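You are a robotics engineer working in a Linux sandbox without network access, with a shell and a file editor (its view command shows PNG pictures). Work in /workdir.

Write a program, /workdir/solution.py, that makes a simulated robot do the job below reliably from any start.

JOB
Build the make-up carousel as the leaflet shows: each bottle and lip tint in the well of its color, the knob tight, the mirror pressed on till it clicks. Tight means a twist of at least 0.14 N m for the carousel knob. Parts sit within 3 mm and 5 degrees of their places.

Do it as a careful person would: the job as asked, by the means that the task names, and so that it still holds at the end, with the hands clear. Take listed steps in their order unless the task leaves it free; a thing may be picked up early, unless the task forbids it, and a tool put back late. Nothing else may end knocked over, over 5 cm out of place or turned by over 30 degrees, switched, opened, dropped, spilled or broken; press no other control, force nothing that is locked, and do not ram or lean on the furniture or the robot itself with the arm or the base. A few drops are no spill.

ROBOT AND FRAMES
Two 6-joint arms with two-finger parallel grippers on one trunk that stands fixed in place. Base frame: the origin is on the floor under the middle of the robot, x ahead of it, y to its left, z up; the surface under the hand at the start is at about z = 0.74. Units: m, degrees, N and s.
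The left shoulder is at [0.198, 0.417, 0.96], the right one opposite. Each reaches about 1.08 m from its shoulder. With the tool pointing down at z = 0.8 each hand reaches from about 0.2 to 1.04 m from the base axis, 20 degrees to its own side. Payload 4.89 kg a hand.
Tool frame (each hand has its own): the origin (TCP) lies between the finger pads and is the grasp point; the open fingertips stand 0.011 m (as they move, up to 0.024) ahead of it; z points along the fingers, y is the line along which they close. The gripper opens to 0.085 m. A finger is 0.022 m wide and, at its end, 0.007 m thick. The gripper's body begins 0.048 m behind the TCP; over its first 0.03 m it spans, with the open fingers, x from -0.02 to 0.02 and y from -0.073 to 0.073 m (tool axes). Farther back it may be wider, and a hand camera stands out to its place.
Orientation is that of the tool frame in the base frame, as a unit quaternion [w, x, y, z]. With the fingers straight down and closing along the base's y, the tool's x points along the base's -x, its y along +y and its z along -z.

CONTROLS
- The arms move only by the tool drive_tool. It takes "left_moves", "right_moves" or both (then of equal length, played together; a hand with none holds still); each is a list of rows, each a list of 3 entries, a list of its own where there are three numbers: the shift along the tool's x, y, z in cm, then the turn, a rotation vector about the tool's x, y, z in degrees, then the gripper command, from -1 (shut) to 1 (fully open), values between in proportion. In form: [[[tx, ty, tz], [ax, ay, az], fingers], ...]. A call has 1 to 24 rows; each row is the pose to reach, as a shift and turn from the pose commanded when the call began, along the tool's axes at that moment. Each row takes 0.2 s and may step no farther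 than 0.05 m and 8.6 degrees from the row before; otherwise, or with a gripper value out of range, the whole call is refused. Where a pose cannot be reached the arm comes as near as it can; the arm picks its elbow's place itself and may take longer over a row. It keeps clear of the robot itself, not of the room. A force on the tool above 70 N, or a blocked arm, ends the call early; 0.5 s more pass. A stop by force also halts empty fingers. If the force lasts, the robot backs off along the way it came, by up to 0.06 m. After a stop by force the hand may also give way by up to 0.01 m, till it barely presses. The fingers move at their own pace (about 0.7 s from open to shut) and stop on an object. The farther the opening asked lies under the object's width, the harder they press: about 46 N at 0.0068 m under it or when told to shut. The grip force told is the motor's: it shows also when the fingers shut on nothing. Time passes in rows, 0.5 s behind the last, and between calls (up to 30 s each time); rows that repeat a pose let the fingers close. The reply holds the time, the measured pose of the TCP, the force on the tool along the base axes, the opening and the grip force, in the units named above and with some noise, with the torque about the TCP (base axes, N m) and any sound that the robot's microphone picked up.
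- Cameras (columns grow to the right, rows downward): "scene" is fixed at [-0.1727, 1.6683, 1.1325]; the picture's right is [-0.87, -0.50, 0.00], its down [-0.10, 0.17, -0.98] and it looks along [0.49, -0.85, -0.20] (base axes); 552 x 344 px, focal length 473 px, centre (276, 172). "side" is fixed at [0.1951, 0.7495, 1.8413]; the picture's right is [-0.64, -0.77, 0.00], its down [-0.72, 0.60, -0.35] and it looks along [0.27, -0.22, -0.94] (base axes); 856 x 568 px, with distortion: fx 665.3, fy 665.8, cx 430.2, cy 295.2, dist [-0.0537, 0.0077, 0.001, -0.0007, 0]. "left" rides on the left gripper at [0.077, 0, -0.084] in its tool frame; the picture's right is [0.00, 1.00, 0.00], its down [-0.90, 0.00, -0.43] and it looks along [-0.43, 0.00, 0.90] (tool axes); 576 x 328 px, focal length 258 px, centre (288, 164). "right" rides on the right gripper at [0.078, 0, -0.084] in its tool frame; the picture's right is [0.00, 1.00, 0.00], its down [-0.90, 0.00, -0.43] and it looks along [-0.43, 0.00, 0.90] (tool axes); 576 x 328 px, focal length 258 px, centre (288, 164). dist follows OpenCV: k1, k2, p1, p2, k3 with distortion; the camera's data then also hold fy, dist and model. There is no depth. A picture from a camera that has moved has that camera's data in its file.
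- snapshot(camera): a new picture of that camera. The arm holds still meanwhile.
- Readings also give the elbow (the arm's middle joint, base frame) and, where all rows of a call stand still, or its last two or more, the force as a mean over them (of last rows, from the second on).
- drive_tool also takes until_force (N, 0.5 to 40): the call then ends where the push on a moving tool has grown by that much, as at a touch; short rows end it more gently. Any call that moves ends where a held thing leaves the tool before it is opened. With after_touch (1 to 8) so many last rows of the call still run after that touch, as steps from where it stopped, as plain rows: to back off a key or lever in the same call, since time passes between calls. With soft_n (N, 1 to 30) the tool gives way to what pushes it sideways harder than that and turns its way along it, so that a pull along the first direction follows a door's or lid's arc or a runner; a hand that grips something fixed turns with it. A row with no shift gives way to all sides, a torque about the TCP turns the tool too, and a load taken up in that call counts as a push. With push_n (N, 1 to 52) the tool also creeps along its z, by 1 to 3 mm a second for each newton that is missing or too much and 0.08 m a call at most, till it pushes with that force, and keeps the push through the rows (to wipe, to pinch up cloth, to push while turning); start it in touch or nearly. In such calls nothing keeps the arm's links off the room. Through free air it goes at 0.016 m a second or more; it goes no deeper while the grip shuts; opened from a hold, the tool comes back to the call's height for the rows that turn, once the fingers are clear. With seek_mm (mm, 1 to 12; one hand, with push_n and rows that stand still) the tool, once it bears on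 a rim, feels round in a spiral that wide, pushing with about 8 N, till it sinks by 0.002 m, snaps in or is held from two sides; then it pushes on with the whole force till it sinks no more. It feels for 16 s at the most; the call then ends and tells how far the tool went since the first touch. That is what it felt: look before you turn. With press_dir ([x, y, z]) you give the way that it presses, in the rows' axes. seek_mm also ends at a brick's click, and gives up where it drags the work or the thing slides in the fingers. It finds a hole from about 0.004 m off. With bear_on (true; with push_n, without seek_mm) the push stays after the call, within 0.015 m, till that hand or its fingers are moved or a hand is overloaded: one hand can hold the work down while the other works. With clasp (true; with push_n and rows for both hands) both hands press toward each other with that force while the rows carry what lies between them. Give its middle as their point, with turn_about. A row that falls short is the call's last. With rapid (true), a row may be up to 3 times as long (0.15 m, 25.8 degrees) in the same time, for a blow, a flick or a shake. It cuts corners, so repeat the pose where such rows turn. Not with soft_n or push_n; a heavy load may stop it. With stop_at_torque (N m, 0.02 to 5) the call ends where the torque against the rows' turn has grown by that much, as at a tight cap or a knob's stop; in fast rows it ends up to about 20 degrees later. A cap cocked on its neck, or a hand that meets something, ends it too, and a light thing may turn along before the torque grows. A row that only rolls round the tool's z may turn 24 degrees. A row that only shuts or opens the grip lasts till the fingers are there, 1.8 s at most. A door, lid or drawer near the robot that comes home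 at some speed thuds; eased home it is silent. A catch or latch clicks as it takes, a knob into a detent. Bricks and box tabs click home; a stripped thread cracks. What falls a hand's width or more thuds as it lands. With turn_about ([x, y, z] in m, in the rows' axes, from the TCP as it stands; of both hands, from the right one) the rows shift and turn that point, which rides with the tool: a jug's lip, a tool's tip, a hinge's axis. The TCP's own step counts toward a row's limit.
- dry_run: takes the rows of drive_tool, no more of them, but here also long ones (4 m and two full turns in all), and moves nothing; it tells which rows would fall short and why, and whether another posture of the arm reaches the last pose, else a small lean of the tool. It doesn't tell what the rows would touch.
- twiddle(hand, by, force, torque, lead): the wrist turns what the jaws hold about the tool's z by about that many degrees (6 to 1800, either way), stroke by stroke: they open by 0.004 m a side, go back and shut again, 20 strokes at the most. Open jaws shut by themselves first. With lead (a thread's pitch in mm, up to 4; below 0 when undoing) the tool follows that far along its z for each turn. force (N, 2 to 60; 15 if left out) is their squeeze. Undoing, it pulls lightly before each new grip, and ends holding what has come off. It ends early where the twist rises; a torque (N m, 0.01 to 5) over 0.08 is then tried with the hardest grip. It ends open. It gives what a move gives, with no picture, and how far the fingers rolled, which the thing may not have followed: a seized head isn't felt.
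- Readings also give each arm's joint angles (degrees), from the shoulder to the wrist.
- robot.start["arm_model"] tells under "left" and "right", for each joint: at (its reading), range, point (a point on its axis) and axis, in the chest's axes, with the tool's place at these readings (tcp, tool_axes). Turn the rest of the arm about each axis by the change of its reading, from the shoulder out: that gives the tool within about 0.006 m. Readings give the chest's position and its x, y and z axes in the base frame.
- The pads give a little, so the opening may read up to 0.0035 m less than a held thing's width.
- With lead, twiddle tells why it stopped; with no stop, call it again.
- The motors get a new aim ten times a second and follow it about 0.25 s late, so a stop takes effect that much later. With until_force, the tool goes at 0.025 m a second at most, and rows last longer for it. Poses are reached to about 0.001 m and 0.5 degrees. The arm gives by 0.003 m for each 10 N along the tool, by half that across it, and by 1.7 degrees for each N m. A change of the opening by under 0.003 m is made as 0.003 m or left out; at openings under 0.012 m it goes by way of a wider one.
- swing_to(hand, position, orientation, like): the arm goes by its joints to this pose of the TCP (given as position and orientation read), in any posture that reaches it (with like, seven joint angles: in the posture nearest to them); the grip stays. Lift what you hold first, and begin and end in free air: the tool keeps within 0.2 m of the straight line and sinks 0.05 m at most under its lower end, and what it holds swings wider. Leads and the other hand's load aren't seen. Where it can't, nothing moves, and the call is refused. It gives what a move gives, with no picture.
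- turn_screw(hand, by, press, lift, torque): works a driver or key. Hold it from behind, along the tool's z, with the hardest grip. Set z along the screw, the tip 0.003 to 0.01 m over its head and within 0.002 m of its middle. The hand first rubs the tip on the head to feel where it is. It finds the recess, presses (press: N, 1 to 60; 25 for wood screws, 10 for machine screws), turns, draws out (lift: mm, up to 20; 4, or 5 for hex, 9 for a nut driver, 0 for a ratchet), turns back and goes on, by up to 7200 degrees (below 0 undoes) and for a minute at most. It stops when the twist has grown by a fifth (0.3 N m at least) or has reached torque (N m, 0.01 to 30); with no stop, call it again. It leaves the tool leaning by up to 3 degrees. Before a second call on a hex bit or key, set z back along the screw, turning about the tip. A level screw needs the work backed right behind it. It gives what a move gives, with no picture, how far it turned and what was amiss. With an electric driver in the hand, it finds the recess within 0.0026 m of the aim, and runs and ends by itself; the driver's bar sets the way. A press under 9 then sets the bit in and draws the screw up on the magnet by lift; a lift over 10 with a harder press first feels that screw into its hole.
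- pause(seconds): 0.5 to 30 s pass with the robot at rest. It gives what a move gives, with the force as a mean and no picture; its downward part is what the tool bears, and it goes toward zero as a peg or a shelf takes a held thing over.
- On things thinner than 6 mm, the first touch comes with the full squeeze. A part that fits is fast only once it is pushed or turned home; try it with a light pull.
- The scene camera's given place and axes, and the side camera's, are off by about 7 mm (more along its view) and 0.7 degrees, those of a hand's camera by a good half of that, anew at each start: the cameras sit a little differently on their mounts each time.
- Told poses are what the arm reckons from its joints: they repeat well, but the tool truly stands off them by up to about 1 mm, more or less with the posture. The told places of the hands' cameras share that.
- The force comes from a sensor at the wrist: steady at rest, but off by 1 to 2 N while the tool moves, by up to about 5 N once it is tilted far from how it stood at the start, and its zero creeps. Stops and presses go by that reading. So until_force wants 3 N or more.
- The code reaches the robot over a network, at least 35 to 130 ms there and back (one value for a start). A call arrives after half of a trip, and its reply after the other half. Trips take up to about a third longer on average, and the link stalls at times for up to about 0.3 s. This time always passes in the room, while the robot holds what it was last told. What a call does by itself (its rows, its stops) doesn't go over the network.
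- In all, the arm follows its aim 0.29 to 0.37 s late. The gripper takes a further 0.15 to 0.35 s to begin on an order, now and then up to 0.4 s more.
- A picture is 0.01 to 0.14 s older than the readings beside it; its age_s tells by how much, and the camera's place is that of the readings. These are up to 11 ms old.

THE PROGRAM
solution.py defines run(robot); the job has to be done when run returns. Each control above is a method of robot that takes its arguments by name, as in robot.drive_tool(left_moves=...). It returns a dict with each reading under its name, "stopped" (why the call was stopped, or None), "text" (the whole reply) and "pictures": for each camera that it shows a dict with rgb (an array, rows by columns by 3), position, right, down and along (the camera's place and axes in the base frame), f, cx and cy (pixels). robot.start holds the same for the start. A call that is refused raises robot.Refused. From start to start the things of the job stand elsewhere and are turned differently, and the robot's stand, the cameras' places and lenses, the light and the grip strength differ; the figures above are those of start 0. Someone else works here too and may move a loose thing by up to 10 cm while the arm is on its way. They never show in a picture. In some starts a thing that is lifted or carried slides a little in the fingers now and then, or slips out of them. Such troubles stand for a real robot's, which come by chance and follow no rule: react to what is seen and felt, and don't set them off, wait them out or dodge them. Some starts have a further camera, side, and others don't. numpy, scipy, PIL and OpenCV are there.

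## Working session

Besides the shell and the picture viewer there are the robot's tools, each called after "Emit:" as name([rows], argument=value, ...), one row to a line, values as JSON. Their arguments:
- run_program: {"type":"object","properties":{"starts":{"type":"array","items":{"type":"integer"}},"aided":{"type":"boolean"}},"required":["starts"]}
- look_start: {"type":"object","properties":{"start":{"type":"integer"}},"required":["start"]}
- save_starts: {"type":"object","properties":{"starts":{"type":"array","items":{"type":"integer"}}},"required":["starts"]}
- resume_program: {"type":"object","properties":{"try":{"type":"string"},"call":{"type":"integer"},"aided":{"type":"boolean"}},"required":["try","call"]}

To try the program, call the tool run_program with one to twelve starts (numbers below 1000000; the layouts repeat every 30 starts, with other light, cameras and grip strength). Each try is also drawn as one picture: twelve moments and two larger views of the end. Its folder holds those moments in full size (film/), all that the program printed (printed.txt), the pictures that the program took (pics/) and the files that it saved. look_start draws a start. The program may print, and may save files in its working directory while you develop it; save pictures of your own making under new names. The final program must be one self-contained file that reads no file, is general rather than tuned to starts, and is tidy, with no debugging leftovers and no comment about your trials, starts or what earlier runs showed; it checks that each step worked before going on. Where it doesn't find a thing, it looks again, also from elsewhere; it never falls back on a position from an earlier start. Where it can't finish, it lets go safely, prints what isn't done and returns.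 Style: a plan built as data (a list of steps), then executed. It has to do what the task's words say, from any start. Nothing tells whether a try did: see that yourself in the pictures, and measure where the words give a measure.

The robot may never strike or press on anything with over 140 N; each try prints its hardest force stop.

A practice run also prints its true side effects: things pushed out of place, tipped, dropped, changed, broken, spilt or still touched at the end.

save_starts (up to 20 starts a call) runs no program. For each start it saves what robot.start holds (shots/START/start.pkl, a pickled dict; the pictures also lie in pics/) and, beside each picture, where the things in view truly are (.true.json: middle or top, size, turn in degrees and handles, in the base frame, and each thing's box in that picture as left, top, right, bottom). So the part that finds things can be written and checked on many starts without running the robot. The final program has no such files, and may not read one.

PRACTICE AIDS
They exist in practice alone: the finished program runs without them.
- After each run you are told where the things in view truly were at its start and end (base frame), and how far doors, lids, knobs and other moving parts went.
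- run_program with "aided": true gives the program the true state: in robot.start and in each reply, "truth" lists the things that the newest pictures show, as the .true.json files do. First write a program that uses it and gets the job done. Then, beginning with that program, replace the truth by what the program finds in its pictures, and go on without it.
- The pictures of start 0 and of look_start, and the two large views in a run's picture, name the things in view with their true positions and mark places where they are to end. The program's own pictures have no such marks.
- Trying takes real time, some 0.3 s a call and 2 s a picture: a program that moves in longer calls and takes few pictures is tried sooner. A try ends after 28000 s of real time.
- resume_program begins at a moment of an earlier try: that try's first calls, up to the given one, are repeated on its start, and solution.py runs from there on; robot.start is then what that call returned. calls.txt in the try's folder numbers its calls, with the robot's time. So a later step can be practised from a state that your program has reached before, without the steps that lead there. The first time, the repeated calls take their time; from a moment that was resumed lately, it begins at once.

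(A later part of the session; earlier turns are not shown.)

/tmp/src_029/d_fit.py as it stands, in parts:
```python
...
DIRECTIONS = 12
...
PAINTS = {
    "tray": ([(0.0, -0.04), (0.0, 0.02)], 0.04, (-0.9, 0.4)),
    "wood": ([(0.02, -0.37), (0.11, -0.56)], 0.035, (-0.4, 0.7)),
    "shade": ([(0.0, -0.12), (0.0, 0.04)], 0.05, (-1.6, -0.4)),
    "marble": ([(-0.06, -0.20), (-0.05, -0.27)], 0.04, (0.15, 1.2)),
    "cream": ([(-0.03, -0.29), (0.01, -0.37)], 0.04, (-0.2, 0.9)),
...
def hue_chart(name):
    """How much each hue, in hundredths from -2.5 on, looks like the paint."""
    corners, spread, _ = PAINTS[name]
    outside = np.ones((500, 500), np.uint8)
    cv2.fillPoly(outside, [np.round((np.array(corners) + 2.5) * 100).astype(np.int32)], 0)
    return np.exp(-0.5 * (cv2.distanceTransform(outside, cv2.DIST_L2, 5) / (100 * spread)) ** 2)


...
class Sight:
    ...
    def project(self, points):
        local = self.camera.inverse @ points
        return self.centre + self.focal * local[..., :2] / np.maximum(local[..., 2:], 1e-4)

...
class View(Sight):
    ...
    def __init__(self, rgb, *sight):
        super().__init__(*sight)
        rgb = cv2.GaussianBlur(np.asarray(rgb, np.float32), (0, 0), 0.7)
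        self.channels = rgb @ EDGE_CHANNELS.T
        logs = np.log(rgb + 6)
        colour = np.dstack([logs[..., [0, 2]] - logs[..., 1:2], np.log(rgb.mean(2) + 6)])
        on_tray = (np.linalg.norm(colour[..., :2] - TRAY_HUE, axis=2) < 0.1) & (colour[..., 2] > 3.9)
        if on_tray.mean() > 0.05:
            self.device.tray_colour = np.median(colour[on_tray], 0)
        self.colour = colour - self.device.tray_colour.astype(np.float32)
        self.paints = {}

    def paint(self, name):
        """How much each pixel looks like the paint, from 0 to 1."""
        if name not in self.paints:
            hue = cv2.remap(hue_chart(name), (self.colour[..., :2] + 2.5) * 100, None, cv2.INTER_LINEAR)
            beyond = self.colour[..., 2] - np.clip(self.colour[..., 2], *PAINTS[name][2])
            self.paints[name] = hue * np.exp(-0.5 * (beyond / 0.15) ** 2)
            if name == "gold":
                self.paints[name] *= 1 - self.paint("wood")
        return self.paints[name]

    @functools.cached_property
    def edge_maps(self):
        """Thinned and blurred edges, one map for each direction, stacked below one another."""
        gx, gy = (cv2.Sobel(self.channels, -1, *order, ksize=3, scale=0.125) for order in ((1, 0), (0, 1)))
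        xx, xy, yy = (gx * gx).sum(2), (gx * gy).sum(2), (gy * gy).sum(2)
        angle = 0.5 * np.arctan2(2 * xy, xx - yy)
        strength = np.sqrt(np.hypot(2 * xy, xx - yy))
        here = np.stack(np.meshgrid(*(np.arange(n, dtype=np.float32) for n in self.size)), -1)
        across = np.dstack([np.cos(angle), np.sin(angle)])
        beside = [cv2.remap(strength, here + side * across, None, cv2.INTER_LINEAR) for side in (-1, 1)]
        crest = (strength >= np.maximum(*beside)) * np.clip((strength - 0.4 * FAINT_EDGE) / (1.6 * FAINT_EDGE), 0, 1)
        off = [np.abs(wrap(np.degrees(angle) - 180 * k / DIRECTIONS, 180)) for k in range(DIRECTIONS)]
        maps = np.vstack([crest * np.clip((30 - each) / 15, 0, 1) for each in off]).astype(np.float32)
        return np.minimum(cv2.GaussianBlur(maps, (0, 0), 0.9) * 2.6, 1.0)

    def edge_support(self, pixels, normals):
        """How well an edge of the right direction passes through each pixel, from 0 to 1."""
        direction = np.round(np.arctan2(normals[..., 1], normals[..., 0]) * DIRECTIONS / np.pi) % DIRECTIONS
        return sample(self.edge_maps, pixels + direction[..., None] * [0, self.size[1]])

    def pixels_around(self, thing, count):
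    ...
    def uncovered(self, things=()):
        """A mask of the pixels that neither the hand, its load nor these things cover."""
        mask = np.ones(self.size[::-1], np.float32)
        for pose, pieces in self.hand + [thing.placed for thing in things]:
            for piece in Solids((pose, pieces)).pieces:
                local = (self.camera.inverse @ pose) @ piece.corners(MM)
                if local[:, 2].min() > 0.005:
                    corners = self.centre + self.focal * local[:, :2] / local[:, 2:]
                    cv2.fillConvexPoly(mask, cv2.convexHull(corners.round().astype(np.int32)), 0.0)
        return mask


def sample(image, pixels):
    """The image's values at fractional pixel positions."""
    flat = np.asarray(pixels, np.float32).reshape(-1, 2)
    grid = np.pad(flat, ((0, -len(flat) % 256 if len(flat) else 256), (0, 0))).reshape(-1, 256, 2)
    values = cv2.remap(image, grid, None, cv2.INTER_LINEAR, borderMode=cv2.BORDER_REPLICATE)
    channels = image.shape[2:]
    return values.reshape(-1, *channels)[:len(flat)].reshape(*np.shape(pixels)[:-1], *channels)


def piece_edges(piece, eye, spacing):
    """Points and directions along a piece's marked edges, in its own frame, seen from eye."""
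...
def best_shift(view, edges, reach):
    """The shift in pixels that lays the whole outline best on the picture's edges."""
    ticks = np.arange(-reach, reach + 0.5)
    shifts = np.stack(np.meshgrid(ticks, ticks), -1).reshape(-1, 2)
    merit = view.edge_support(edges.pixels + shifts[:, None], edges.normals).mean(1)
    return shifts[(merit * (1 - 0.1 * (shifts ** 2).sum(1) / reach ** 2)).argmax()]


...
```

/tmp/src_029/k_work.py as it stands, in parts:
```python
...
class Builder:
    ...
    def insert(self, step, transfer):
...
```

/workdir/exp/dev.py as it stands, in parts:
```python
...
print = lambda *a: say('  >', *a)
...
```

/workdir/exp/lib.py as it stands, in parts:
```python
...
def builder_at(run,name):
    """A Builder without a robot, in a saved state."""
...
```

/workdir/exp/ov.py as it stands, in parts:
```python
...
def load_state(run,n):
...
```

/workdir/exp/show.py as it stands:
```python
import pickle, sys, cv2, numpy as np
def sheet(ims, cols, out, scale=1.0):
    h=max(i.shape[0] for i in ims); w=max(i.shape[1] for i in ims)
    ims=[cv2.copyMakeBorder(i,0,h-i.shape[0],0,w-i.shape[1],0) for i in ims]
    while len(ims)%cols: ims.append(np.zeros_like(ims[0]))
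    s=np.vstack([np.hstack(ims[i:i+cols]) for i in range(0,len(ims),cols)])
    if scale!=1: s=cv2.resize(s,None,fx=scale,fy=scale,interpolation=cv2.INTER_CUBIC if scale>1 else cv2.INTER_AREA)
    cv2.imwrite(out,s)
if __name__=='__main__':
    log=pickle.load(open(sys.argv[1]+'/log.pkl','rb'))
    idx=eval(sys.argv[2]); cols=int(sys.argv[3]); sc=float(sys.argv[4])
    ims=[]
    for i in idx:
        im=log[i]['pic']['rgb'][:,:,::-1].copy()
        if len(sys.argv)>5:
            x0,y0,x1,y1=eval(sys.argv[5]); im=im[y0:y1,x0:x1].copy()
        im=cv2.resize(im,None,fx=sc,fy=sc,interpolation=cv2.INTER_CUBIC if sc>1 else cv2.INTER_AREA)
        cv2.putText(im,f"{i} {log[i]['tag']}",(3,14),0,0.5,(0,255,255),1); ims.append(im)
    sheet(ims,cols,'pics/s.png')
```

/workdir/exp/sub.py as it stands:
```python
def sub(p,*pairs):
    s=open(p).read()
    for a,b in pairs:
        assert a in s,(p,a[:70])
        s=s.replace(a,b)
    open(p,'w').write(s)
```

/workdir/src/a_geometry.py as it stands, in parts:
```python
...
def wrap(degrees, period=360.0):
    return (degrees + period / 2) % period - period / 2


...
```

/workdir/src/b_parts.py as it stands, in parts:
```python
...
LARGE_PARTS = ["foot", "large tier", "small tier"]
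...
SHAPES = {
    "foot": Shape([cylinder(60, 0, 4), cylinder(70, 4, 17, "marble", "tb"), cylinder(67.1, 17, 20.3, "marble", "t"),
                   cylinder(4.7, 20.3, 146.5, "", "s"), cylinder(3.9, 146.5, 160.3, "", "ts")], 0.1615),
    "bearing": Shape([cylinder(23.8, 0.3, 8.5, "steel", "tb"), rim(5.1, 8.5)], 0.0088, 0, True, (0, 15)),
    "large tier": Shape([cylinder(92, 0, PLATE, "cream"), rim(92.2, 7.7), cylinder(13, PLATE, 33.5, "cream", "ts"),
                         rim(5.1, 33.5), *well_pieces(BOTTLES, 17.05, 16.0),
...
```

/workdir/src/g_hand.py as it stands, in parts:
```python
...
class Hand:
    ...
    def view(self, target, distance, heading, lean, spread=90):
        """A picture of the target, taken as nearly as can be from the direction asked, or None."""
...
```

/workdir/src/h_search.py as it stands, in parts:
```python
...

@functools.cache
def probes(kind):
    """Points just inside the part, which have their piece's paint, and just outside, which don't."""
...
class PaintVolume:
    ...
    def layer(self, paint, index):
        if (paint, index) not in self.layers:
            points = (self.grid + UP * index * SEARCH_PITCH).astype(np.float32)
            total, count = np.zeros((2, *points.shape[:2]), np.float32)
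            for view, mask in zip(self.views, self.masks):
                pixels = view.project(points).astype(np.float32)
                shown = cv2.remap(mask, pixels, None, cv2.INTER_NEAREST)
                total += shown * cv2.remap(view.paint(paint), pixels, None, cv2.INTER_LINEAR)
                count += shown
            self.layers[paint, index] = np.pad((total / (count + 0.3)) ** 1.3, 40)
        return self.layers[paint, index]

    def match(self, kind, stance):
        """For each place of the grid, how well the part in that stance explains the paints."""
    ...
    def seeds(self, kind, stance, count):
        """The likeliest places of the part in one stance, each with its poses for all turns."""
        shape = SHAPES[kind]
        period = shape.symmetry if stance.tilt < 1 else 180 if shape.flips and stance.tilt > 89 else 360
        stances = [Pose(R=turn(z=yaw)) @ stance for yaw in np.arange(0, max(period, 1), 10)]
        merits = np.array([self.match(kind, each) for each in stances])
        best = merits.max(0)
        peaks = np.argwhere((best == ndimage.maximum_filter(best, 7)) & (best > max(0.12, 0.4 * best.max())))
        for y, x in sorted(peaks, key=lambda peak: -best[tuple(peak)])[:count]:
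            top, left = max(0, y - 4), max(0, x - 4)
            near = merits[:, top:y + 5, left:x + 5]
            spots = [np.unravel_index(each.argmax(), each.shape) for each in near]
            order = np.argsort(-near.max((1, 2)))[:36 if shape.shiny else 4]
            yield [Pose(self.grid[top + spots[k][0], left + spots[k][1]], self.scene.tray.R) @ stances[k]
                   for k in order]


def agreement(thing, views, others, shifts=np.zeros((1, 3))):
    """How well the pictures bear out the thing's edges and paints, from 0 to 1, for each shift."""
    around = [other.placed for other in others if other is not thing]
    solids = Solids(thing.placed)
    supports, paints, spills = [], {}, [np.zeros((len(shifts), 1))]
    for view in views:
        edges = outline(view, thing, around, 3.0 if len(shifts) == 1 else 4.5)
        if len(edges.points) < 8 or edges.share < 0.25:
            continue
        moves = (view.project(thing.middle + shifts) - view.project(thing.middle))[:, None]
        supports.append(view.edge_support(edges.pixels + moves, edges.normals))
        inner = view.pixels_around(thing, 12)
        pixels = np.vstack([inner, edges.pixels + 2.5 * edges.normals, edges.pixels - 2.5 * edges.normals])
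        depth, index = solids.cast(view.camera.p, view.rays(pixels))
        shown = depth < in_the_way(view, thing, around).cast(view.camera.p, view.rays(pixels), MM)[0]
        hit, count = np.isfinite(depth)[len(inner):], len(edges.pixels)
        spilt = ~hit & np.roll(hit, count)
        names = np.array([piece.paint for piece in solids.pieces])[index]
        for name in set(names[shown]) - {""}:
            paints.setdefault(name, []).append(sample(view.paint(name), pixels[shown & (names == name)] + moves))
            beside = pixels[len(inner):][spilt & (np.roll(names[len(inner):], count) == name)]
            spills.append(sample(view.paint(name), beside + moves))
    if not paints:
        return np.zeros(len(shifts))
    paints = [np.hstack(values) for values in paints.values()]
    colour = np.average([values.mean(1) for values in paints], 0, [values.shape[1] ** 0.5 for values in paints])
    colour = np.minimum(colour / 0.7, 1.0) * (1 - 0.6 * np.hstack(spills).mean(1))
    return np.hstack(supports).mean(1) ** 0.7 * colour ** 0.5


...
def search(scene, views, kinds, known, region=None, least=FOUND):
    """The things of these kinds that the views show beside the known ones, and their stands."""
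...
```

Emit:
run_program(starts=[30,33,34,35,36,37,38,39,40,41,44,55], aided=true)

```text
start 30: the simulator could not run this start; take another

start 33: the program ran to its end; ended at 1005 s after 578 calls; force stops 0; side effects: none; picture: runs/031_start33/film.png
truly, at the start (base frame, m): carousel foot middle [0.484, 0.46, 0.829], turned -90.0 degrees; turntable bearing middle [0.304, 0.601, 0.752], turned -18.0 degrees; large carousel tier middle [0.499, 0.695, 0.765], turned -90.0 degrees; carousel divider middle [0.455, 0.115, 0.773], turned -90.0 degrees; carousel divider middle [0.491, 0.115, 0.773], turned -90.0 degrees; carousel divider middle [0.527, 0.115, 0.773], turned -90.0 degrees; carousel divider middle [0.563, 0.115, 0.773], turned -90.0 degrees; red nail lacquer middle [0.326, 0.348, 0.779], turned -33.0 degrees; teal nail lacquer middle [0.297, 0.677, 0.779], turned 103.0 degrees; yellow nail lacquer middle [0.368, 0.221, 0.779], turned -43.0 degrees; blue nail lacquer middle [0.338, 0.78, 0.779], turned -176.0 degrees; carousel spacer middle [0.422, 0.21, 0.771], turned -176.0 degrees; small carousel tier middle [0.534, 0.28, 0.767], turned -90.0 degrees; pink lip tint middle [0.349, 0.411, 0.781], turned -149.0 degrees; orange lip tint middle [0.289, 0.418, 0.781], turned -59.0 degrees; purple lip tint middle [0.373, 0.589, 0.781], turned 74.0 degrees
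truly, at the end (base frame, m): carousel foot middle [0.484, 0.46, 0.829], turned -90.0 degrees; turntable bearing middle [0.485, 0.46, 0.772], turned -38.0 degrees; large carousel tier middle [0.485, 0.46, 0.794], turned -89.0 degrees; carousel divider middle [0.485, 0.403, 0.807], turned 91.0 degrees; carousel divider middle [0.541, 0.461, 0.807], turned 0.0 degrees; carousel divider middle [0.484, 0.517, 0.807], turned -89.0 degrees; carousel divider middle [0.428, 0.459, 0.807], turned 1.0 degrees; red nail lacquer middle [0.531, 0.415, 0.813], turned -32.0 degrees; teal nail lacquer middle [0.53, 0.507, 0.813], turned 60.0 degrees; yellow nail lacquer middle [0.438, 0.505, 0.813], turned -6.0 degrees; blue nail lacquer middle [0.44, 0.414, 0.813], turned 125.0 degrees; carousel spacer middle [0.423, 0.209, 0.771], turned -171.0 degrees; small carousel tier middle [0.534, 0.28, 0.767], turned -90.0 degrees; pink lip tint middle [0.349, 0.411, 0.781], turned -149.0 degrees; orange lip tint middle [0.289, 0.418, 0.781], turned -59.0 degrees; purple lip tint middle [0.373, 0.589, 0.781], turned 74.0 degrees
11 CPs ['Trying again: the carousel is nowhere to be seen.', 'Trying again: the carousel is nowhere to be seen.', 'Trying again: the carousel is nowhere to be seen.', 'Stopping: the spacer could not be put in its place. Not done: spacer, small tier, washer, knob, pink tint, orange tint, purple tint, brown tint, mirror.']

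start 34: the program did not end by itself; ended at 62 s after 56 calls; force stops 0; side effects: none; picture: runs/031_start34/film.png
truly, at the start (base frame, m): carousel foot middle [0.745, 0.026, 0.829], turned 85.0 degrees; turntable bearing middle [0.767, 0.216, 0.752], turned -135.0 degrees; large carousel tier middle [0.95, 0.174, 0.765], turned -135.0 degrees; carousel divider middle [0.509, -0.205, 0.773], turned -135.0 degrees; carousel divider middle [0.535, -0.231, 0.773], turned -135.0 degrees; carousel divider middle [0.56, -0.256, 0.773], turned -135.0 degrees; carousel divider middle [0.585, -0.281, 0.773], turned -135.0 degrees; red nail lacquer middle [0.525, -0.021, 0.779], turned -62.0 degrees; teal nail lacquer middle [0.853, 0.262, 0.779], turned 90.0 degrees; yellow nail lacquer middle [0.566, 0.091, 0.779], turned -4.0 degrees; blue nail lacquer middle [0.858, 0.322, 0.779], turned 134.0 degrees; carousel spacer middle [0.407, -0.074, 0.771], turned 168.0 degrees; small carousel tier middle [0.647, -0.166, 0.767], turned -34.0 degrees; pink lip tint middle [0.576, -0.001, 0.781], turned 10.0 degrees; orange lip tint middle [0.626, 0.105, 0.781], turned 60.0 degrees; purple lip tint middle [0.603, 0.145, 0.773], turned 33.0 degrees
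truly, at the end (base frame, m): carousel foot middle [0.745, 0.026, 0.829], turned 85.0 degrees; turntable bearing middle [0.767, 0.216, 0.752], turned -135.0 degrees; large carousel tier middle [0.95, 0.174, 0.765], turned -135.0 degrees; carousel divider middle [0.509, -0.205, 0.773], turned -135.0 degrees; carousel divider middle [0.535, -0.231, 0.773], turned -135.0 degrees; carousel divider middle [0.56, -0.256, 0.773], turned -135.0 degrees; carousel divider middle [0.585, -0.281, 0.773], turned -135.0 degrees; red nail lacquer middle [0.525, -0.021, 0.779], turned -62.0 degrees; teal nail lacquer middle [0.853, 0.262, 0.779], turned 90.0 degrees; yellow nail lacquer middle [0.566, 0.091, 0.779], turned -4.0 degrees; blue nail lacquer middle [0.858, 0.322, 0.779], turned 134.0 degrees; carousel spacer middle [0.407, -0.074, 0.771], turned 168.0 degrees; small carousel tier middle [0.647, -0.166, 0.767], turned -34.0 degrees; pink lip tint middle [0.576, -0.001, 0.781], turned 10.0 degrees; orange lip tint middle [0.626, 0.105, 0.781], turned 60.0 degrees; purple lip tint middle [0.603, 0.145, 0.773], turned 33.0 degrees

start 35: the program did not end by itself; ended at 62 s after 56 calls; force stops 0; side effects: none; picture: runs/031_start35/film.png
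truly, at the start (base frame, m): carousel foot middle [0.774, -0.047, 0.829], turned -135.0 degrees; turntable bearing middle [0.754, 0.125, 0.752], turned -67.0 degrees; large carousel tier middle [0.951, 0.108, 0.765], turned -135.0 degrees; carousel divider middle [0.509, -0.27, 0.773], turned -135.0 degrees; carousel divider middle [0.534, -0.296, 0.773], turned -135.0 degrees; carousel divider middle [0.56, -0.321, 0.773], turned -135.0 degrees; carousel divider middle [0.585, -0.347, 0.773], turned -135.0 degrees; red nail lacquer middle [0.528, -0.059, 0.779], turned 161.0 degrees; teal nail lacquer middle [0.844, 0.17, 0.779], turned 138.0 degrees; yellow nail lacquer middle [0.489, -0.114, 0.779], turned 77.0 degrees; blue nail lacquer middle [0.888, 0.259, 0.779], turned 69.0 degrees; carousel spacer middle [0.571, 0.078, 0.752], turned -137.0 degrees; small carousel tier middle [0.681, -0.21, 0.767], turned -135.0 degrees; pink lip tint middle [0.407, -0.175, 0.781], turned 12.0 degrees; orange lip tint middle [0.624, -0.089, 0.781], turned 123.0 degrees; purple lip tint middle [0.692, 0.095, 0.781], turned -143.0 degrees
truly, at the end (base frame, m): carousel foot middle [0.774, -0.047, 0.829], turned -135.0 degrees; turntable bearing middle [0.754, 0.125, 0.752], turned -67.0 degrees; large carousel tier middle [0.951, 0.108, 0.765], turned -135.0 degrees; carousel divider middle [0.509, -0.27, 0.773], turned -135.0 degrees; carousel divider middle [0.534, -0.296, 0.773], turned -135.0 degrees; carousel divider middle [0.56, -0.321, 0.773], turned -135.0 degrees; carousel divider middle [0.585, -0.347, 0.773], turned -135.0 degrees; red nail lacquer middle [0.528, -0.059, 0.779], turned 161.0 degrees; teal nail lacquer middle [0.844, 0.17, 0.779], turned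 138.0 degrees; yellow nail lacquer middle [0.489, -0.114, 0.779], turned 77.0 degrees; blue nail lacquer middle [0.888, 0.259, 0.779], turned 69.0 degrees; carousel spacer middle [0.571, 0.078, 0.752], turned -137.0 degrees; small carousel tier middle [0.681, -0.21, 0.767], turned -135.0 degrees; pink lip tint middle [0.407, -0.175, 0.781], turned 12.0 degrees; orange lip tint middle [0.624, -0.089, 0.781], turned 123.0 degrees; purple lip tint middle [0.692, 0.095, 0.781], turned -143.0 degrees

start 36: the program ran to its end; ended at 1498 s after 893 calls; force stops 0; side effects: none; picture: runs/031_start36/film.png
truly, at the start (base frame, m): carousel foot middle [0.774, -0.052, 0.829], turned -135.0 degrees; turntable bearing middle [0.748, 0.122, 0.752], turned -36.0 degrees; large carousel tier middle [0.95, 0.103, 0.765], turned -135.0 degrees; carousel divider middle [0.509, -0.276, 0.773], turned -135.0 degrees; carousel divider middle [0.535, -0.301, 0.773], turned -135.0 degrees; carousel divider middle [0.56, -0.327, 0.773], turned -135.0 degrees; carousel divider middle [0.585, -0.352, 0.773], turned -135.0 degrees; red nail lacquer middle [0.646, -0.09, 0.779], turned -42.0 degrees; teal nail lacquer middle [0.777, 0.227, 0.779], turned 168.0 degrees; yellow nail lacquer middle [0.645, 0.099, 0.779], turned -143.0 degrees; blue nail lacquer middle [0.849, 0.206, 0.779], turned -138.0 degrees; carousel spacer middle [0.593, 0.033, 0.771], turned -30.0 degrees; small carousel tier middle [0.648, -0.252, 0.767], turned 164.0 degrees; pink lip tint middle [0.486, -0.165, 0.781], turned -40.0 degrees; orange lip tint middle [0.533, 0.047, 0.749], turned -143.0 degrees; purple lip tint middle [0.462, -0.114, 0.781], turned 150.0 degrees
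truly, at the end (base frame, m): carousel foot middle [0.774, -0.052, 0.829], turned -135.0 degrees; turntable bearing middle [0.774, -0.052, 0.772], turned -65.0 degrees; large carousel tier middle [0.774, -0.052, 0.794], turned -131.0 degrees; carousel divider middle [0.738, -0.095, 0.807], turned 49.0 degrees; carousel divider middle [0.818, -0.089, 0.807], turned -41.0 degrees; carousel divider middle [0.811, -0.009, 0.807], turned -131.0 degrees; carousel divider middle [0.731, -0.016, 0.807], turned 139.0 degrees; red nail lacquer middle [0.779, -0.117, 0.813], turned -54.0 degrees; teal nail lacquer middle [0.839, -0.048, 0.813], turned 142.0 degrees; yellow nail lacquer middle [0.77, 0.013, 0.813], turned -153.0 degrees; blue nail lacquer middle [0.654, -0.096, 0.762], turned 114.0 degrees; carousel spacer middle [0.593, 0.033, 0.771], turned -30.0 degrees; small carousel tier middle [0.648, -0.252, 0.767], turned 164.0 degrees; pink lip tint middle [0.486, -0.165, 0.781], turned -40.0 degrees; orange lip tint middle [0.533, 0.047, 0.749], turned -143.0 degrees; purple lip tint middle [0.462, -0.114, 0.781], turned 150.0 degrees
10 CPs ['Trying again: no way to the large tier.', 'Trying again: no way to the large tier.', 'Trying again: no way to the large tier.', 'Stopping: the blue bottle could not be put in its place. Not done: blue bottle, spacer, small tier, washer, knob, pink tint, orange tint, purple tint, brown tint, mirror.']

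start 37: the program did not end by itself; ended at 57 s after 56 calls; force stops 0; side effects: none; picture: runs/031_start37/film.png
truly, at the start (base frame, m): carousel foot middle [0.809, 0.054, 0.829], turned -135.0 degrees; turntable bearing middle [0.782, 0.314, 0.752], turned -51.0 degrees; large carousel tier middle [0.986, 0.209, 0.765], turned -135.0 degrees; carousel divider middle [0.544, -0.17, 0.773], turned -135.0 degrees; carousel divider middle [0.57, -0.195, 0.773], turned -135.0 degrees; carousel divider middle [0.595, -0.221, 0.773], turned -135.0 degrees; carousel divider middle [0.621, -0.246, 0.773], turned -135.0 degrees; red nail lacquer middle [0.741, 0.16, 0.779], turned -92.0 degrees; teal nail lacquer middle [0.887, 0.381, 0.779], turned 5.0 degrees; yellow nail lacquer middle [0.66, 0.139, 0.779], turned 19.0 degrees; blue nail lacquer middle [1.007, 0.362, 0.779], turned 64.0 degrees; carousel spacer middle [0.461, -0.05, 0.771], turned -48.0 degrees; small carousel tier middle [0.717, -0.109, 0.767], turned -135.0 degrees; pink lip tint middle [0.553, 0.14, 0.749], turned 47.0 degrees; orange lip tint middle [0.739, 0.255, 0.781], turned 127.0 degrees; purple lip tint middle [0.515, -0.026, 0.781], turned -169.0 degrees
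truly, at the end (base frame, m): carousel foot middle [0.809, 0.054, 0.829], turned -135.0 degrees; turntable bearing middle [0.782, 0.314, 0.752], turned -51.0 degrees; large carousel tier middle [0.986, 0.209, 0.765], turned -135.0 degrees; carousel divider middle [0.544, -0.17, 0.773], turned -135.0 degrees; carousel divider middle [0.57, -0.195, 0.773], turned -135.0 degrees; carousel divider middle [0.595, -0.221, 0.773], turned -135.0 degrees; carousel divider middle [0.621, -0.246, 0.773], turned -135.0 degrees; red nail lacquer middle [0.741, 0.16, 0.779], turned -92.0 degrees; teal nail lacquer middle [0.887, 0.381, 0.779], turned 5.0 degrees; yellow nail lacquer middle [0.66, 0.139, 0.779], turned 19.0 degrees; blue nail lacquer middle [1.007, 0.362, 0.779], turned 64.0 degrees; carousel spacer middle [0.461, -0.05, 0.771], turned -48.0 degrees; small carousel tier middle [0.717, -0.109, 0.767], turned -135.0 degrees; pink lip tint middle [0.553, 0.14, 0.749], turned 47.0 degrees; orange lip tint middle [0.739, 0.255, 0.781], turned 127.0 degrees; purple lip tint middle [0.515, -0.026, 0.781], turned -169.0 degrees

start 38: the simulator could not run this start; take another

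start 39: the simulator could not run this start; take another

start 40: the simulator could not run this start; take another

start 41: the simulator could not run this start; take another

start 44: the program did not end by itself; ended at 61 s after 56 calls; force stops 0; side effects: none; picture: runs/031_start44/film.png
truly, at the start (base frame, m): carousel foot middle [0.774, 0.089, 0.829], turned -135.0 degrees; turntable bearing middle [0.733, 0.296, 0.752], turned -174.0 degrees; large carousel tier middle [0.95, 0.245, 0.765], turned -135.0 degrees; carousel divider middle [0.509, -0.134, 0.773], turned -135.0 degrees; carousel divider middle [0.535, -0.16, 0.773], turned -135.0 degrees; carousel divider middle [0.56, -0.185, 0.773], turned -135.0 degrees; carousel divider middle [0.585, -0.211, 0.773], turned -135.0 degrees; red nail lacquer middle [0.566, 0.143, 0.779], turned 126.0 degrees; teal nail lacquer middle [0.894, 0.444, 0.779], turned 97.0 degrees; yellow nail lacquer middle [0.512, 0.017, 0.779], turned 103.0 degrees; blue nail lacquer middle [0.921, 0.393, 0.779], turned -67.0 degrees; carousel spacer middle [0.544, -0.042, 0.771], turned 145.0 degrees; small carousel tier middle [0.682, -0.074, 0.767], turned -135.0 degrees; pink lip tint middle [0.687, 0.224, 0.781], turned 179.0 degrees; orange lip tint middle [0.489, 0.069, 0.781], turned -170.0 degrees; purple lip tint middle [0.619, 0.202, 0.781], turned -131.0 degrees
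truly, at the end (base frame, m): carousel foot middle [0.774, 0.089, 0.829], turned -135.0 degrees; turntable bearing middle [0.733, 0.296, 0.752], turned -174.0 degrees; large carousel tier middle [0.95, 0.245, 0.765], turned -135.0 degrees; carousel divider middle [0.509, -0.134, 0.773], turned -135.0 degrees; carousel divider middle [0.535, -0.16, 0.773], turned -135.0 degrees; carousel divider middle [0.56, -0.185, 0.773], turned -135.0 degrees; carousel divider middle [0.585, -0.211, 0.773], turned -135.0 degrees; red nail lacquer middle [0.566, 0.143, 0.779], turned 126.0 degrees; teal nail lacquer middle [0.894, 0.444, 0.779], turned 97.0 degrees; yellow nail lacquer middle [0.512, 0.017, 0.779], turned 103.0 degrees; blue nail lacquer middle [0.921, 0.393, 0.779], turned -67.0 degrees; carousel spacer middle [0.544, -0.042, 0.771], turned 145.0 degrees; small carousel tier middle [0.682, -0.074, 0.767], turned -135.0 degrees; pink lip tint middle [0.687, 0.224, 0.781], turned 179.0 degrees; orange lip tint middle [0.489, 0.069, 0.781], turned -170.0 degrees; purple lip tint middle [0.619, 0.202, 0.781], turned -131.0 degrees

start 55: the simulator could not run this start; take another
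```

```bash
cd /workdir; free -m; dmesg 2>/dev/null | tail -5; cat /sys/fs/cgroup/memory.events /sys/fs/cgroup/memory.max /sys/fs/cgroup/memory.peak 2>/dev/null; ps aux --sort=-rss | head -5 | cut -c1-160; ls runs | tail -14; ls runs/031_start34; tail -3 runs/031_start34/printed.txt runs/031_start34/log.txt; tail -2 runs/031_start34/calls.txt; df -h /workdir | tail -1
```

```text
               total        used        free      shared  buff/cache   available
Mem:            3984         284        3787          13          72        3700
Swap:              0           0           0
USER       PID %CPU %MEM    VSZ   RSS TTY      STAT START   TIME COMMAND
root         1  0.3  0.3  66468 13832 ?        S<Ll Jan01   1:40 /process_api --firecracker-init --addr 0.0.0.0:2024 --max-ws-buffer-size 32768 --block-local-co
agent    10307  0.0  0.1   7112  4232 ?        R    07:21   0:00 ps aux --sort=-rss
agent      452  0.0  0.0   6208  3472 ?        Ss   Jan01   0:00 bash /dev/fd/3
030_start5
030_start8
031_start30
031_start33
031_start34
031_start35
031_start36
031_start37
031_start38
031_start39
031_start40
031_start41
031_start44
031_start55
calls.txt
film
film.png
log.txt
pics
printed.txt
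solution.py
st
start.pkl
55 62.0 s drive_tool
56 62.1 s snapshot
/dev/vda        252G  2.9G   79G   4% /tail: option used in invalid context -- 3
```

```bash
cd /workdir; ./lg 031_start33 150 | grep -vE "^(seen|load|host)" | sed -n '1,36p'; echo ......; ./lg 031_start33 150 | sed -n '/^CP 10/,$p' | head -40
```

```text
CP 0 call 53 t=64 cpu=210 pic=16 bearing
take #63 bearing left c18 lean -8 world 8/8 tip [0,0,3.0] gap 6
#72 uf7.0 z=775.0 F=[0.1,0.8,0.7] w=59.3 | 
#86 uf5.0 z=936.6 F=[-0.1,0.1,-0.2] w=44.5 | 
#89 uf3.5 z=927.4 F=[-0.3,0.3,0.2] w=44.5 | 
#90 uf5.0 z=918.8 F=[0.2,1.2,1.5] w=44.5 | r 3: TOUCH
#91 uf3.5 z=918.8 F=[0,1.1,1.0] w=44.5 | r 3: TOUCH
> bearing touch 126.6
#92 uf32.0 z=915.4 F=[-2.4,1.7,16.2] w=44.5 | 
#93 uf16.8 z=909.2 F=[-4.2,2.8,17.1] w=44.5 | 
> bearing pressed 117.0
#100 uf5.0 z=919.2 F=[-0.6,1.2,-0.4] w=16.3 | r 13: TOUCH
> push touch 116.1
#101 uf40.0 z=916.0 F=[-3.2,2.6,15.1] w=16.3 | 
#102 uf36.5 z=874.7 F=[-2.9,-0.7,13.8] w=16.3 | 
#103 uf37.8 z=834.6 F=[-3.7,-0.5,13.7] w=16.3 | 
#104 uf37.9 z=802.3 F=[1.0,1.0,17.4] w=16.3 | 
#105 uf34.2 z=802.2 F=[-3.3,2.3,25.5] w=16.3 | 
#106 uf26.1 z=802.1 F=[-1.6,0.8,32.9] w=16.3 | 
#107 uf18.7 z=802.0 F=[-1.7,1.8,41.1] w=16.3 | 
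#108 uf10.5 z=801.9 F=[-2.1,1.3,48.8] w=16.3 | 
> pushed -0.7
> seated bearing 0.55 [0.9,0.4,-0.7] 0 True
CP 1 call 119 t=171 cpu=213 pic=31 large tier
take #119 large tier left c19 lean -30 world 30/30 tip [3.0,-3.0,16.0] gap 6
#128 uf7.0 z=787.6 F=[-0.9,-0.6,2.4] w=37.6 | 
#131 { z=786.3 F=[-1.7,-0.7,1.9] w=0 | r 1: the held thing left the tool; the commanded pose is now the measured one
! take the fingers have missed the large tier
> Trying again: the fingers have missed the large tier.
take #142 large tier left c19 lean -30 world 30/30 tip [3.0,-3.0,16.0] gap 6
#151 uf7.0 z=787.4 F=[-0.8,-1.3,2.0] w=36.9 | 
#166 uf5.0 z=948.9 F=[-0.9,-1.6,0.1] w=26.0 | 
#169 uf3.5 z=939.8 F=[-1.0,-1.7,0.1] w=26.0 | 
#170 uf5.0 z=832.1 F=[-1.0,-1.4,-0.3] w=26.0 | 
#171 uf5.0 z=817.9 F=[-1.0,-1.1,0.7] w=26.0 | 
#172 uf3.5 z=813.7 F=[-0.9,-1.4,2.5] w=26.0 | r 8: TOUCH
......
CP 10 call 465 t=727 cpu=280 pic=141 spacer
take #465 spacer left c31 lean 0 world 0/0 tip [0,0,33.0] gap 6
seen spacer 0.82 [0.09,-0.13,-0.19] [0,0,0] t0
seen spacer 0.80 [0.03,0.28,0.11] [0,0,0] t0
#474 uf7.0 z=806.6 F=[-0.1,0.4,1.0] w=38.0 | 
seen spacer 0.81 [0.11,0.05,-0.27] [0,0,0] t0
load p146 0.82 [-0.2,-0.07,-0.39] [0,-0.1,0] w23.9 TRUE [1.0,0,-1.0] t0/0
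load p148 0.76 [-0.03,-0.07,0] [0,0,0] w23.9 TRUE [1.0,0,-1.0] t1/0
host large tier 0.31 [0,0,0] [0,0,0]
> Trying again: the carousel is no longer where it was.
#490 uf5.0 z=808.9 F=[-0.1,0.5,0.1] w=23.9 | 
#491 uf3.0 z=804.7 F=[-0.4,0.4,0.9] w=23.9 | r 8: TOUCH
> Trying again: the carousel is nowhere to be seen.
> Trying again: the carousel is nowhere to be seen.
> Trying again: the carousel is nowhere to be seen.
> Trying again: the carousel is nowhere to be seen.
> Trying again: the carousel is nowhere to be seen.
> Trying again: the carousel is nowhere to be seen.
> Trying again: the carousel is nowhere to be seen.
> Trying again: the carousel is nowhere to be seen.
> Trying again: the carousel is nowhere to be seen.
> Stopping: the spacer could not be put in its place. Not done: spacer,small tier,washer,knob,pink tint,orange tint,purple tint,brown tint,mirror.
```

```bash
cd /workdir; export OMP_NUM_THREADS=1 OPENBLAS_NUM_THREADS=1; ./lg 031_start33 150 | grep -E "^(host|> seated|> caught|> gauge|CP|!)" | sed -n '1,70p' | awk '{printf "%s | ", $0} /^> seated/ {print ""}' | sed 's/host large tier/h/g' | cut -c1-330; cd exp; python ov.py 031_start33 "[140,147,148,151]" 2 1.3
```

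```text
CP 0 call 53 t=64 cpu=210 pic=16 bearing | host foot 0.75 [0.21,-0.31,-0.3] [0,0,0] | host foot 0.75 [0.02,0.09,-0.16] [0,0,0] | host foot 0.81 [-0.16,-0.17,0.27] [0,0,0] | > seated bearing 0.55 [0.9,0.4,-0.7] 0 True | 
CP 1 call 119 t=171 cpu=213 pic=31 large tier | ! take the fingers have missed the large tier | host foot 0.89 [-0.1,0.06,0.34] [0,0,0] | host foot 0.89 [-0.02,0,0.03] [0,0,0] | > seated large tier 0.88 [0.1,0.3,0.4] 0 True | 
CP 2 call 180 t=278 cpu=229 pic=50 divider | h 0.91 [-0.19,-0.24,-0.13] [0,0,0] | h 0.88 [-0.05,-0.01,-0.11] [0,0,0] | h 0.88 [0.23,-0.22,0.17] [0,0,-0.2] | > seated divider 0.68 [-0.1,-0.3,-0.6] 0 True | 
CP 3 call 212 t=331 cpu=234 pic=60 divider | ! accept the divider is no longer where it was | ! take the divider is no longer where it was | h 0.88 [0.22,0.3,0.22] [0,0,0.1] | h 0.84 [0.04,-0.02,0.05] [0,0,0] | h 0.85 [-0.01,0.02,0.03] [0,0,0.2] | > seated divider 0.6 [0,-0.1,-0.3] 0 True | 
CP 4 call 257 t=401 cpu=241 pic=74 divider | h 0.87 [0.07,0.25,-0.53] [0,0,0] | h 0.84 [0.09,0.01,0.03] [0,0,0] | h 0.83 [0.25,-0.36,0.29] [0,0,-0.2] | > seated divider 0.62 [-0.2,-0.2,-0.5] 0 True | 
CP 5 call 287 t=450 cpu=246 pic=84 divider | h 0.86 [0.17,-0.47,0.29] [0,0,0] | h 0.85 [-0.01,0.01,-0.1] [0,0,-0.1] | > caught 0.3 | h 0.84 [-0.06,0.32,-0.12] [0,0,-0.3] | h 0.85 [-0.52,-0.52,-0.13] [0,0,0.3] | > seated divider 0.62 [1.2,-0.3,-0.5] 0 True | 
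CP 6 call 326 t=508 cpu=252 pic=95 red bottle | h 0.85 [-0.26,0.03,-0.11] [0,0,-0.1] | h 0.85 [-0.08,0.11,0.17] [0,0,0] | h 0.85 [0.13,-0.12,-0.07] [0,0,0] | > seated red bottle 0.61 [-0.3,-0.1,-0.3] 0 True | 
CP 7 call 356 t=553 cpu=257 pic=105 teal bottle | h 0.81 [-0.07,-0.01,0.03] [0,0,-0.1] | h 0.82 [0.11,-0.04,0.18] [0,0,0] | h 0.81 [-0.08,0.06,0.05] [0,0,0] | > seated teal bottle 0.73 [0,0.3,-0.7] 0 True | 
CP 8 call 386 t=599 cpu=263 pic=115 yellow bottle | h 0.85 [0.34,0.08,-0.09] [0,0,-0.1] | h 0.85 [-0.04,-0.14,0.06] [0,0,0] | h 0.83 [0.08,0.31,-0.35] [0,0,0.1] | > seated yellow bottle 0.76 [0.2,-0.3,-0.8] 0.1 True | 
CP 9 call 416 t=646 cpu=269 pic=125 blue bottle | h 0.82 [0.44,-0.27,-0.11] [0,0,0.2] | h 0.81 [1.11,-0.17,-1.01] [0,0,0] | h 0.76 [0.24,0.01,-0.03] [0,0,0] | h 0.48 [0.01,-0.47,-0.15] [0,-0.1,0.1] | > seated blue bottle 0.17 [-3.0,-7.5,-8.0] 0 True | 
CP 10 call 465 t=727 cpu=280 pic=141 spacer | h 0.31 [0,0,0] [0,0,0] | 
```

View /workdir/pics/a.png

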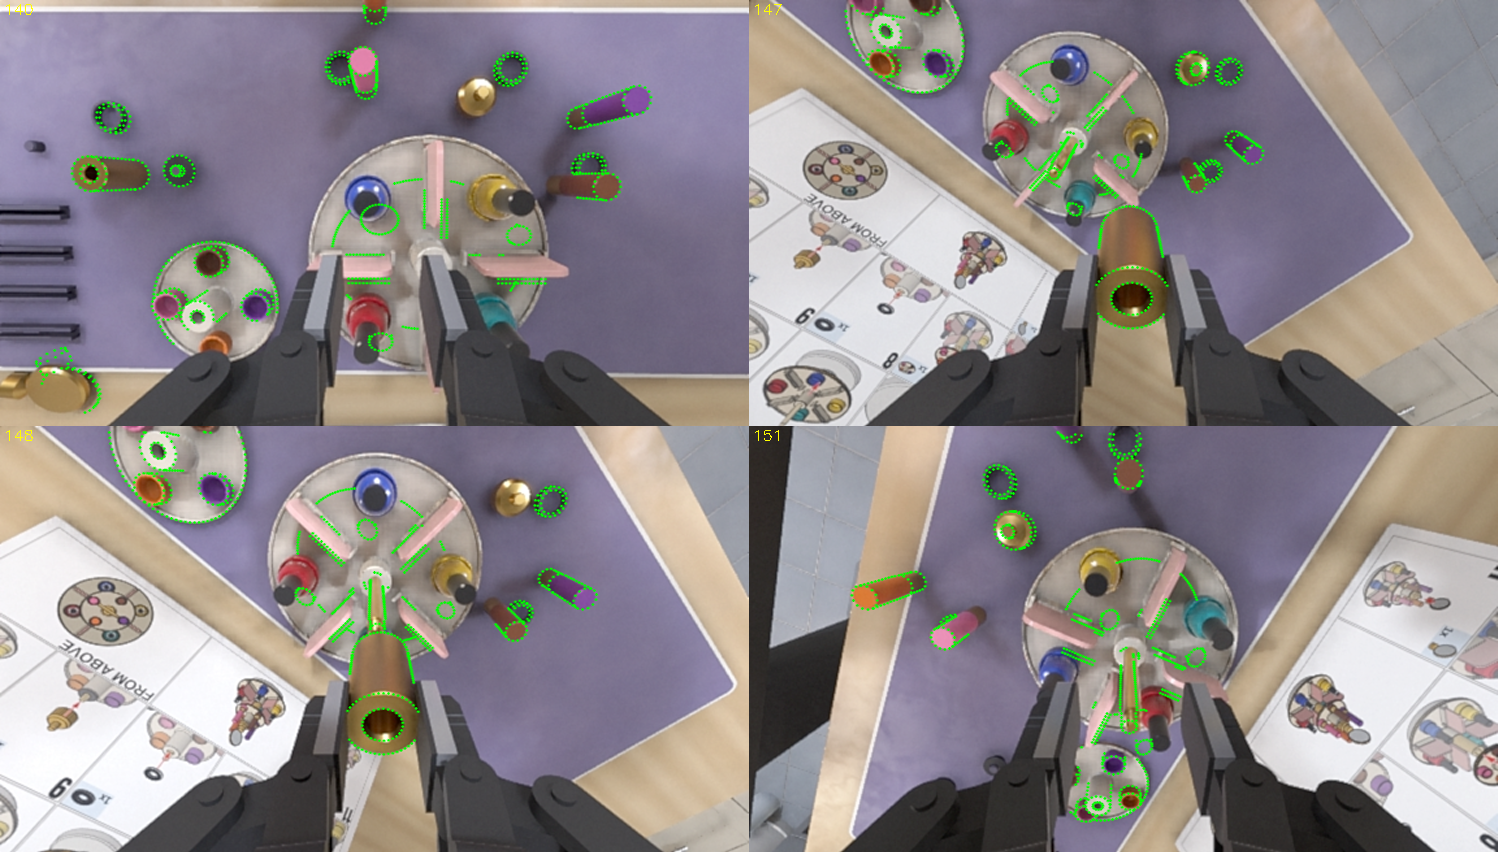

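```bash
cd /workdir; export OMP_NUM_THREADS=1 OPENBLAS_NUM_THREADS=1; for s in 30 38 39 40 41 55; do echo $s $(ls runs/031_start$s) $(ls runs/031_start$s/st 2>/dev/null| wc -l) $(tail -n1 runs/031_start$s/log.txt | cut -c1-80); done; cd exp; cat > mem2.py <<'E'
import tracemalloc
from ov import *
import lib
b=builder_at('031_start33','cp00'); V=[load_state('031_start33',n)[0] for n in range(3,17)]
cam=b.hands[0].camera
for v in V: v.device=cam; v.raw=None
tracemalloc.start(); P={}
def wrapf(o,n):
    f=getattr(o,n)
    def g(*a,**k):
        c=tracemalloc.get_traced_memory()[0]; tracemalloc.reset_peak(); r=f(*a,**k); P[n]=max(P.get(n,0),(tracemalloc.get_traced_memory()[1]-c)>>20); return r
    setattr(o,n,g)
for n in ('agreement','painted','fit','overlap','clearance'): wrapf(lib,n)
wrapf(PaintVolume,'match'); wrapf(Solids,'cast')
sc=b.scene; sc.things=search(sc,V,LARGE_PARTS,[],least=0.2); print(P,tracemalloc.get_traced_memory()[0]>>20)
E
python mem2.py
```

```text
30 log.txt pics printed.txt solution.py st start.pkl 16
38 log.txt pics printed.txt solution.py st start.pkl 16
39 log.txt pics printed.txt solution.py st start.pkl 18
40 log.txt pics printed.txt solution.py st start.pkl 18
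41 log.txt pics printed.txt solution.py st start.pkl 18
55 log.txt pics printed.txt solution.py st start.pkl 16
{'painted': 16, 'match': 73, 'cast': 7, 'agreement': 158, 'fit': 2, 'overlap': 0} 245
```

```bash
cd /workdir; export OMP_NUM_THREADS=1 OPENBLAS_NUM_THREADS=1; cat > /tmp/p.py <<'E'
import sys; sys.path.insert(0,'/workdir/exp')
from sub import sub
sub('/workdir/src/d_fit.py',
('''        self.colour = colour - self.device.tray_colour.astype(np.float32)
''','''        self.colour = (colour - self.device.tray_colour).astype(np.float16)
'''),
('''        """How much each pixel looks like the paint, from 0 to 1."""
        if name not in self.paints:
            hue = cv2.remap(hue_chart(name), (self.colour[..., :2] + 2.5) * 100, None, cv2.INTER_LINEAR)
            beyond = self.colour[..., 2] - np.clip(self.colour[..., 2], *PAINTS[name][2])
            self.paints[name] = hue * np.exp(-0.5 * (beyond / 0.15) ** 2)
            if name == "gold":
                self.paints[name] *= 1 - self.paint("wood")
        return self.paints[name]
''','''        """A map of how much each pixel looks like the paint."""
        if name not in self.paints:
            colour = self.colour.astype(np.float32)
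            beyond = colour[..., 2] - np.clip(colour[..., 2], *PAINTS[name][2])
            likeness = sample(hue_chart(name), (colour[..., :2] + 2.5) * 100) * np.exp(-0.5 * (beyond / 0.15) ** 2)
            self.paints[name] = as_map(likeness * (1 - self.paint("wood") / 255) if name == "gold" else likeness)
        return self.paints[name]
'''),
('''    return np.exp(-0.5 * (cv2.distanceTransform(outside, cv2.DIST_L2, 5) / (100 * spread)) ** 2)
''','''    return as_map(np.exp(-0.5 * (cv2.distanceTransform(outside, cv2.DIST_L2, 5) / (100 * spread)) ** 2))
'''),
('''@functools.cache
def hue_chart''','''def as_map(shares):
    """Values from 0 to 1, packed into bytes."""
    return cv2.convertScaleAbs(shares, alpha=255)


def sample(image, pixels):
    """An image's values at fractional pixel positions; those of a packed map come unpacked."""
    grid = np.asarray(pixels, np.float32)
    shape = grid.shape[:-1] + image.shape[2:]
    if not grid.size:
        return np.zeros(shape)
    values = cv2.remap(image, grid.reshape(-1, *grid.shape[-2:]), None, cv2.INTER_LINEAR, borderMode=cv2.BORDER_REPLICATE)
    return values.reshape(shape) * np.float32(1 / 255 if image.dtype == np.uint8 else 1)


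def tally(image, pixels, moves):
    """The sum of a map over the pixels for each move of them all, beside their number."""
    sums = sample(image, pixels.astype(np.float32) + moves[:, None].astype(np.float32)).sum(1)
    return np.array([sums, np.full(len(moves), len(pixels))])


@functools.cache
def hue_chart'''),
('''        off = [np.abs(wrap(np.degrees(angle) - 180 * k / DIRECTIONS, 180)) for k in range(DIRECTIONS)]
        maps = np.vstack([crest * np.clip((30 - each) / 15, 0, 1) for each in off]).astype(np.float32)
        return np.minimum(cv2.GaussianBlur(maps, (0, 0), 0.9) * 2.6, 1.0)

    def edge_support(self, pixels, normals):
        """How well an edge of the right direction passes through each pixel, from 0 to 1."""
        direction = np.round(np.arctan2(normals[..., 1], normals[..., 0]) * DIRECTIONS / np.pi) % DIRECTIONS
        return sample(self.edge_maps, pixels + direction[..., None] * [0, self.size[1]])
''','''        off = (np.abs(wrap(np.degrees(angle) - 180 * k / DIRECTIONS, 180)) for k in range(DIRECTIONS))
        return np.vstack([as_map(2.6 * cv2.GaussianBlur(crest * np.clip((30 - each) / 15, 0, 1), (0, 0), 0.9))
                          for each in off])

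    def edge_support(self, edges, moves):
        """A tally of how well edges of the right direction pass through an outline's points."""
        direction = np.round(np.arctan2(edges.normals[:, 1], edges.normals[:, 0]) * DIRECTIONS / np.pi) % DIRECTIONS
        return tally(self.edge_maps, edges.pixels + direction[:, None] * [0, self.size[1]], moves)
'''),
('''        mask = np.ones(self.size[::-1], np.float32)
''','''        mask = np.full(self.size[::-1], 255, np.uint8)
'''),
('''corners.round().astype(np.int32)), 0.0)''','''corners.round().astype(np.int32)), 0)'''),
('''def sample(image, pixels):
    """The image's values at fractional pixel positions."""
    flat = np.asarray(pixels, np.float32).reshape(-1, 2)
    grid = np.pad(flat, ((0, -len(flat) % 256 if len(flat) else 256), (0, 0))).reshape(-1, 256, 2)
    values = cv2.remap(image, grid, None, cv2.INTER_LINEAR, borderMode=cv2.BORDER_REPLICATE)
    channels = image.shape[2:]
    return values.reshape(-1, *channels)[:len(flat)].reshape(*np.shape(pixels)[:-1], *channels)


''',''),
('''    merit = view.edge_support(edges.pixels + shifts[:, None], edges.normals).mean(1)
''','''    merit = view.edge_support(edges, shifts)[0]
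'''))
sub('/workdir/src/h_search.py',
('''                shown = cv2.remap(mask, pixels, None, cv2.INTER_NEAREST)
                total += shown * cv2.remap(view.paint(paint), pixels, None, cv2.INTER_LINEAR)
''','''                shown = cv2.remap(mask, pixels, None, cv2.INTER_NEAREST) > 0
                total += shown * sample(view.paint(paint), pixels)
'''),
('''        shape = SHAPES[kind]
        period =''','''        shape, paints = SHAPES[kind], {paint for paint, _ in probes(kind)}
        self.layers = {key: layer for key, layer in self.layers.items() if key[0] in paints}
        period ='''),
('''        merits = np.array([self.match(kind, each) for each in stances])
''','''        merits = np.array([self.match(kind, each).astype(np.float16) for each in stances])
'''),
('''        best = merits.max(0)
''','''        best = merits.max(0).astype(np.float32)
'''),
('''    supports, paints, spills = [], {}, [np.zeros((len(shifts), 1))]
''','''    (support, spill), paints = np.zeros((2, 2, len(shifts))), collections.defaultdict(float)
'''),
('''        moves = (view.project(thing.middle + shifts) - view.project(thing.middle))[:, None]
        supports.append(view.edge_support(edges.pixels + moves, edges.normals))
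''','''        moves = view.project(thing.middle + shifts) - view.project(thing.middle)
        support += view.edge_support(edges, moves)
'''),
('''            paints.setdefault(name, []).append(sample(view.paint(name), pixels[shown & (names == name)] + moves))
''','''            paints[name] += tally(view.paint(name), pixels[shown & (names == name)], moves)
'''),
('''            spills.append(sample(view.paint(name), beside + moves))
''','''            spill += tally(view.paint(name), beside, moves)
'''),
('''    paints = [np.hstack(values) for values in paints.values()]
    colour = np.average([values.mean(1) for values in paints], 0, [values.shape[1] ** 0.5 for values in paints])
    colour = np.minimum(colour / 0.7, 1.0) * (1 - 0.6 * np.hstack(spills).mean(1))
    return np.hstack(supports).mean(1) ** 0.7 * colour ** 0.5
''','''    sums, counts = np.swapaxes(list(paints.values()), 0, 1)
    colour = np.minimum(np.average(sums / counts, 0, counts ** 0.5) / 0.7, 1.0) * (1 - 0.6 * spill[0] / (spill[1] + 1))
    return (support[0] / support[1]) ** 0.7 * colour ** 0.5
'''))
E
python /tmp/p.py; cd exp; python mem.py | tail -n 7
```

```text
views (153, 165)
large (256, 256) 9.87787938117981
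(256, 256) 13.861840009689331
(260, 259) 31.7528293132782
(260, 259) 35.10763239860535
[] [0.86, 0.82, 0.78, 0.82, 0.0, 0.82, 0.0, 0.74, 0.0, 0.63, 0.0, 0.85, 0.83, 0.81, 0.8, 0.8, 0.8, 0.8, 0.79, 0.79, 0.79, 0.74, 0.0, 0.71, 0.62, 0.62, 0.58, 0.53, 0.5]
{'centre': (0, dtype('float64')), 'size': (0, dtype('int64')), 'channels': (2214, dtype('float32')), 'colour': (1107, dtype('float16')), 'edge_maps': (2214, dtype('uint8'))} 18 uint8
```

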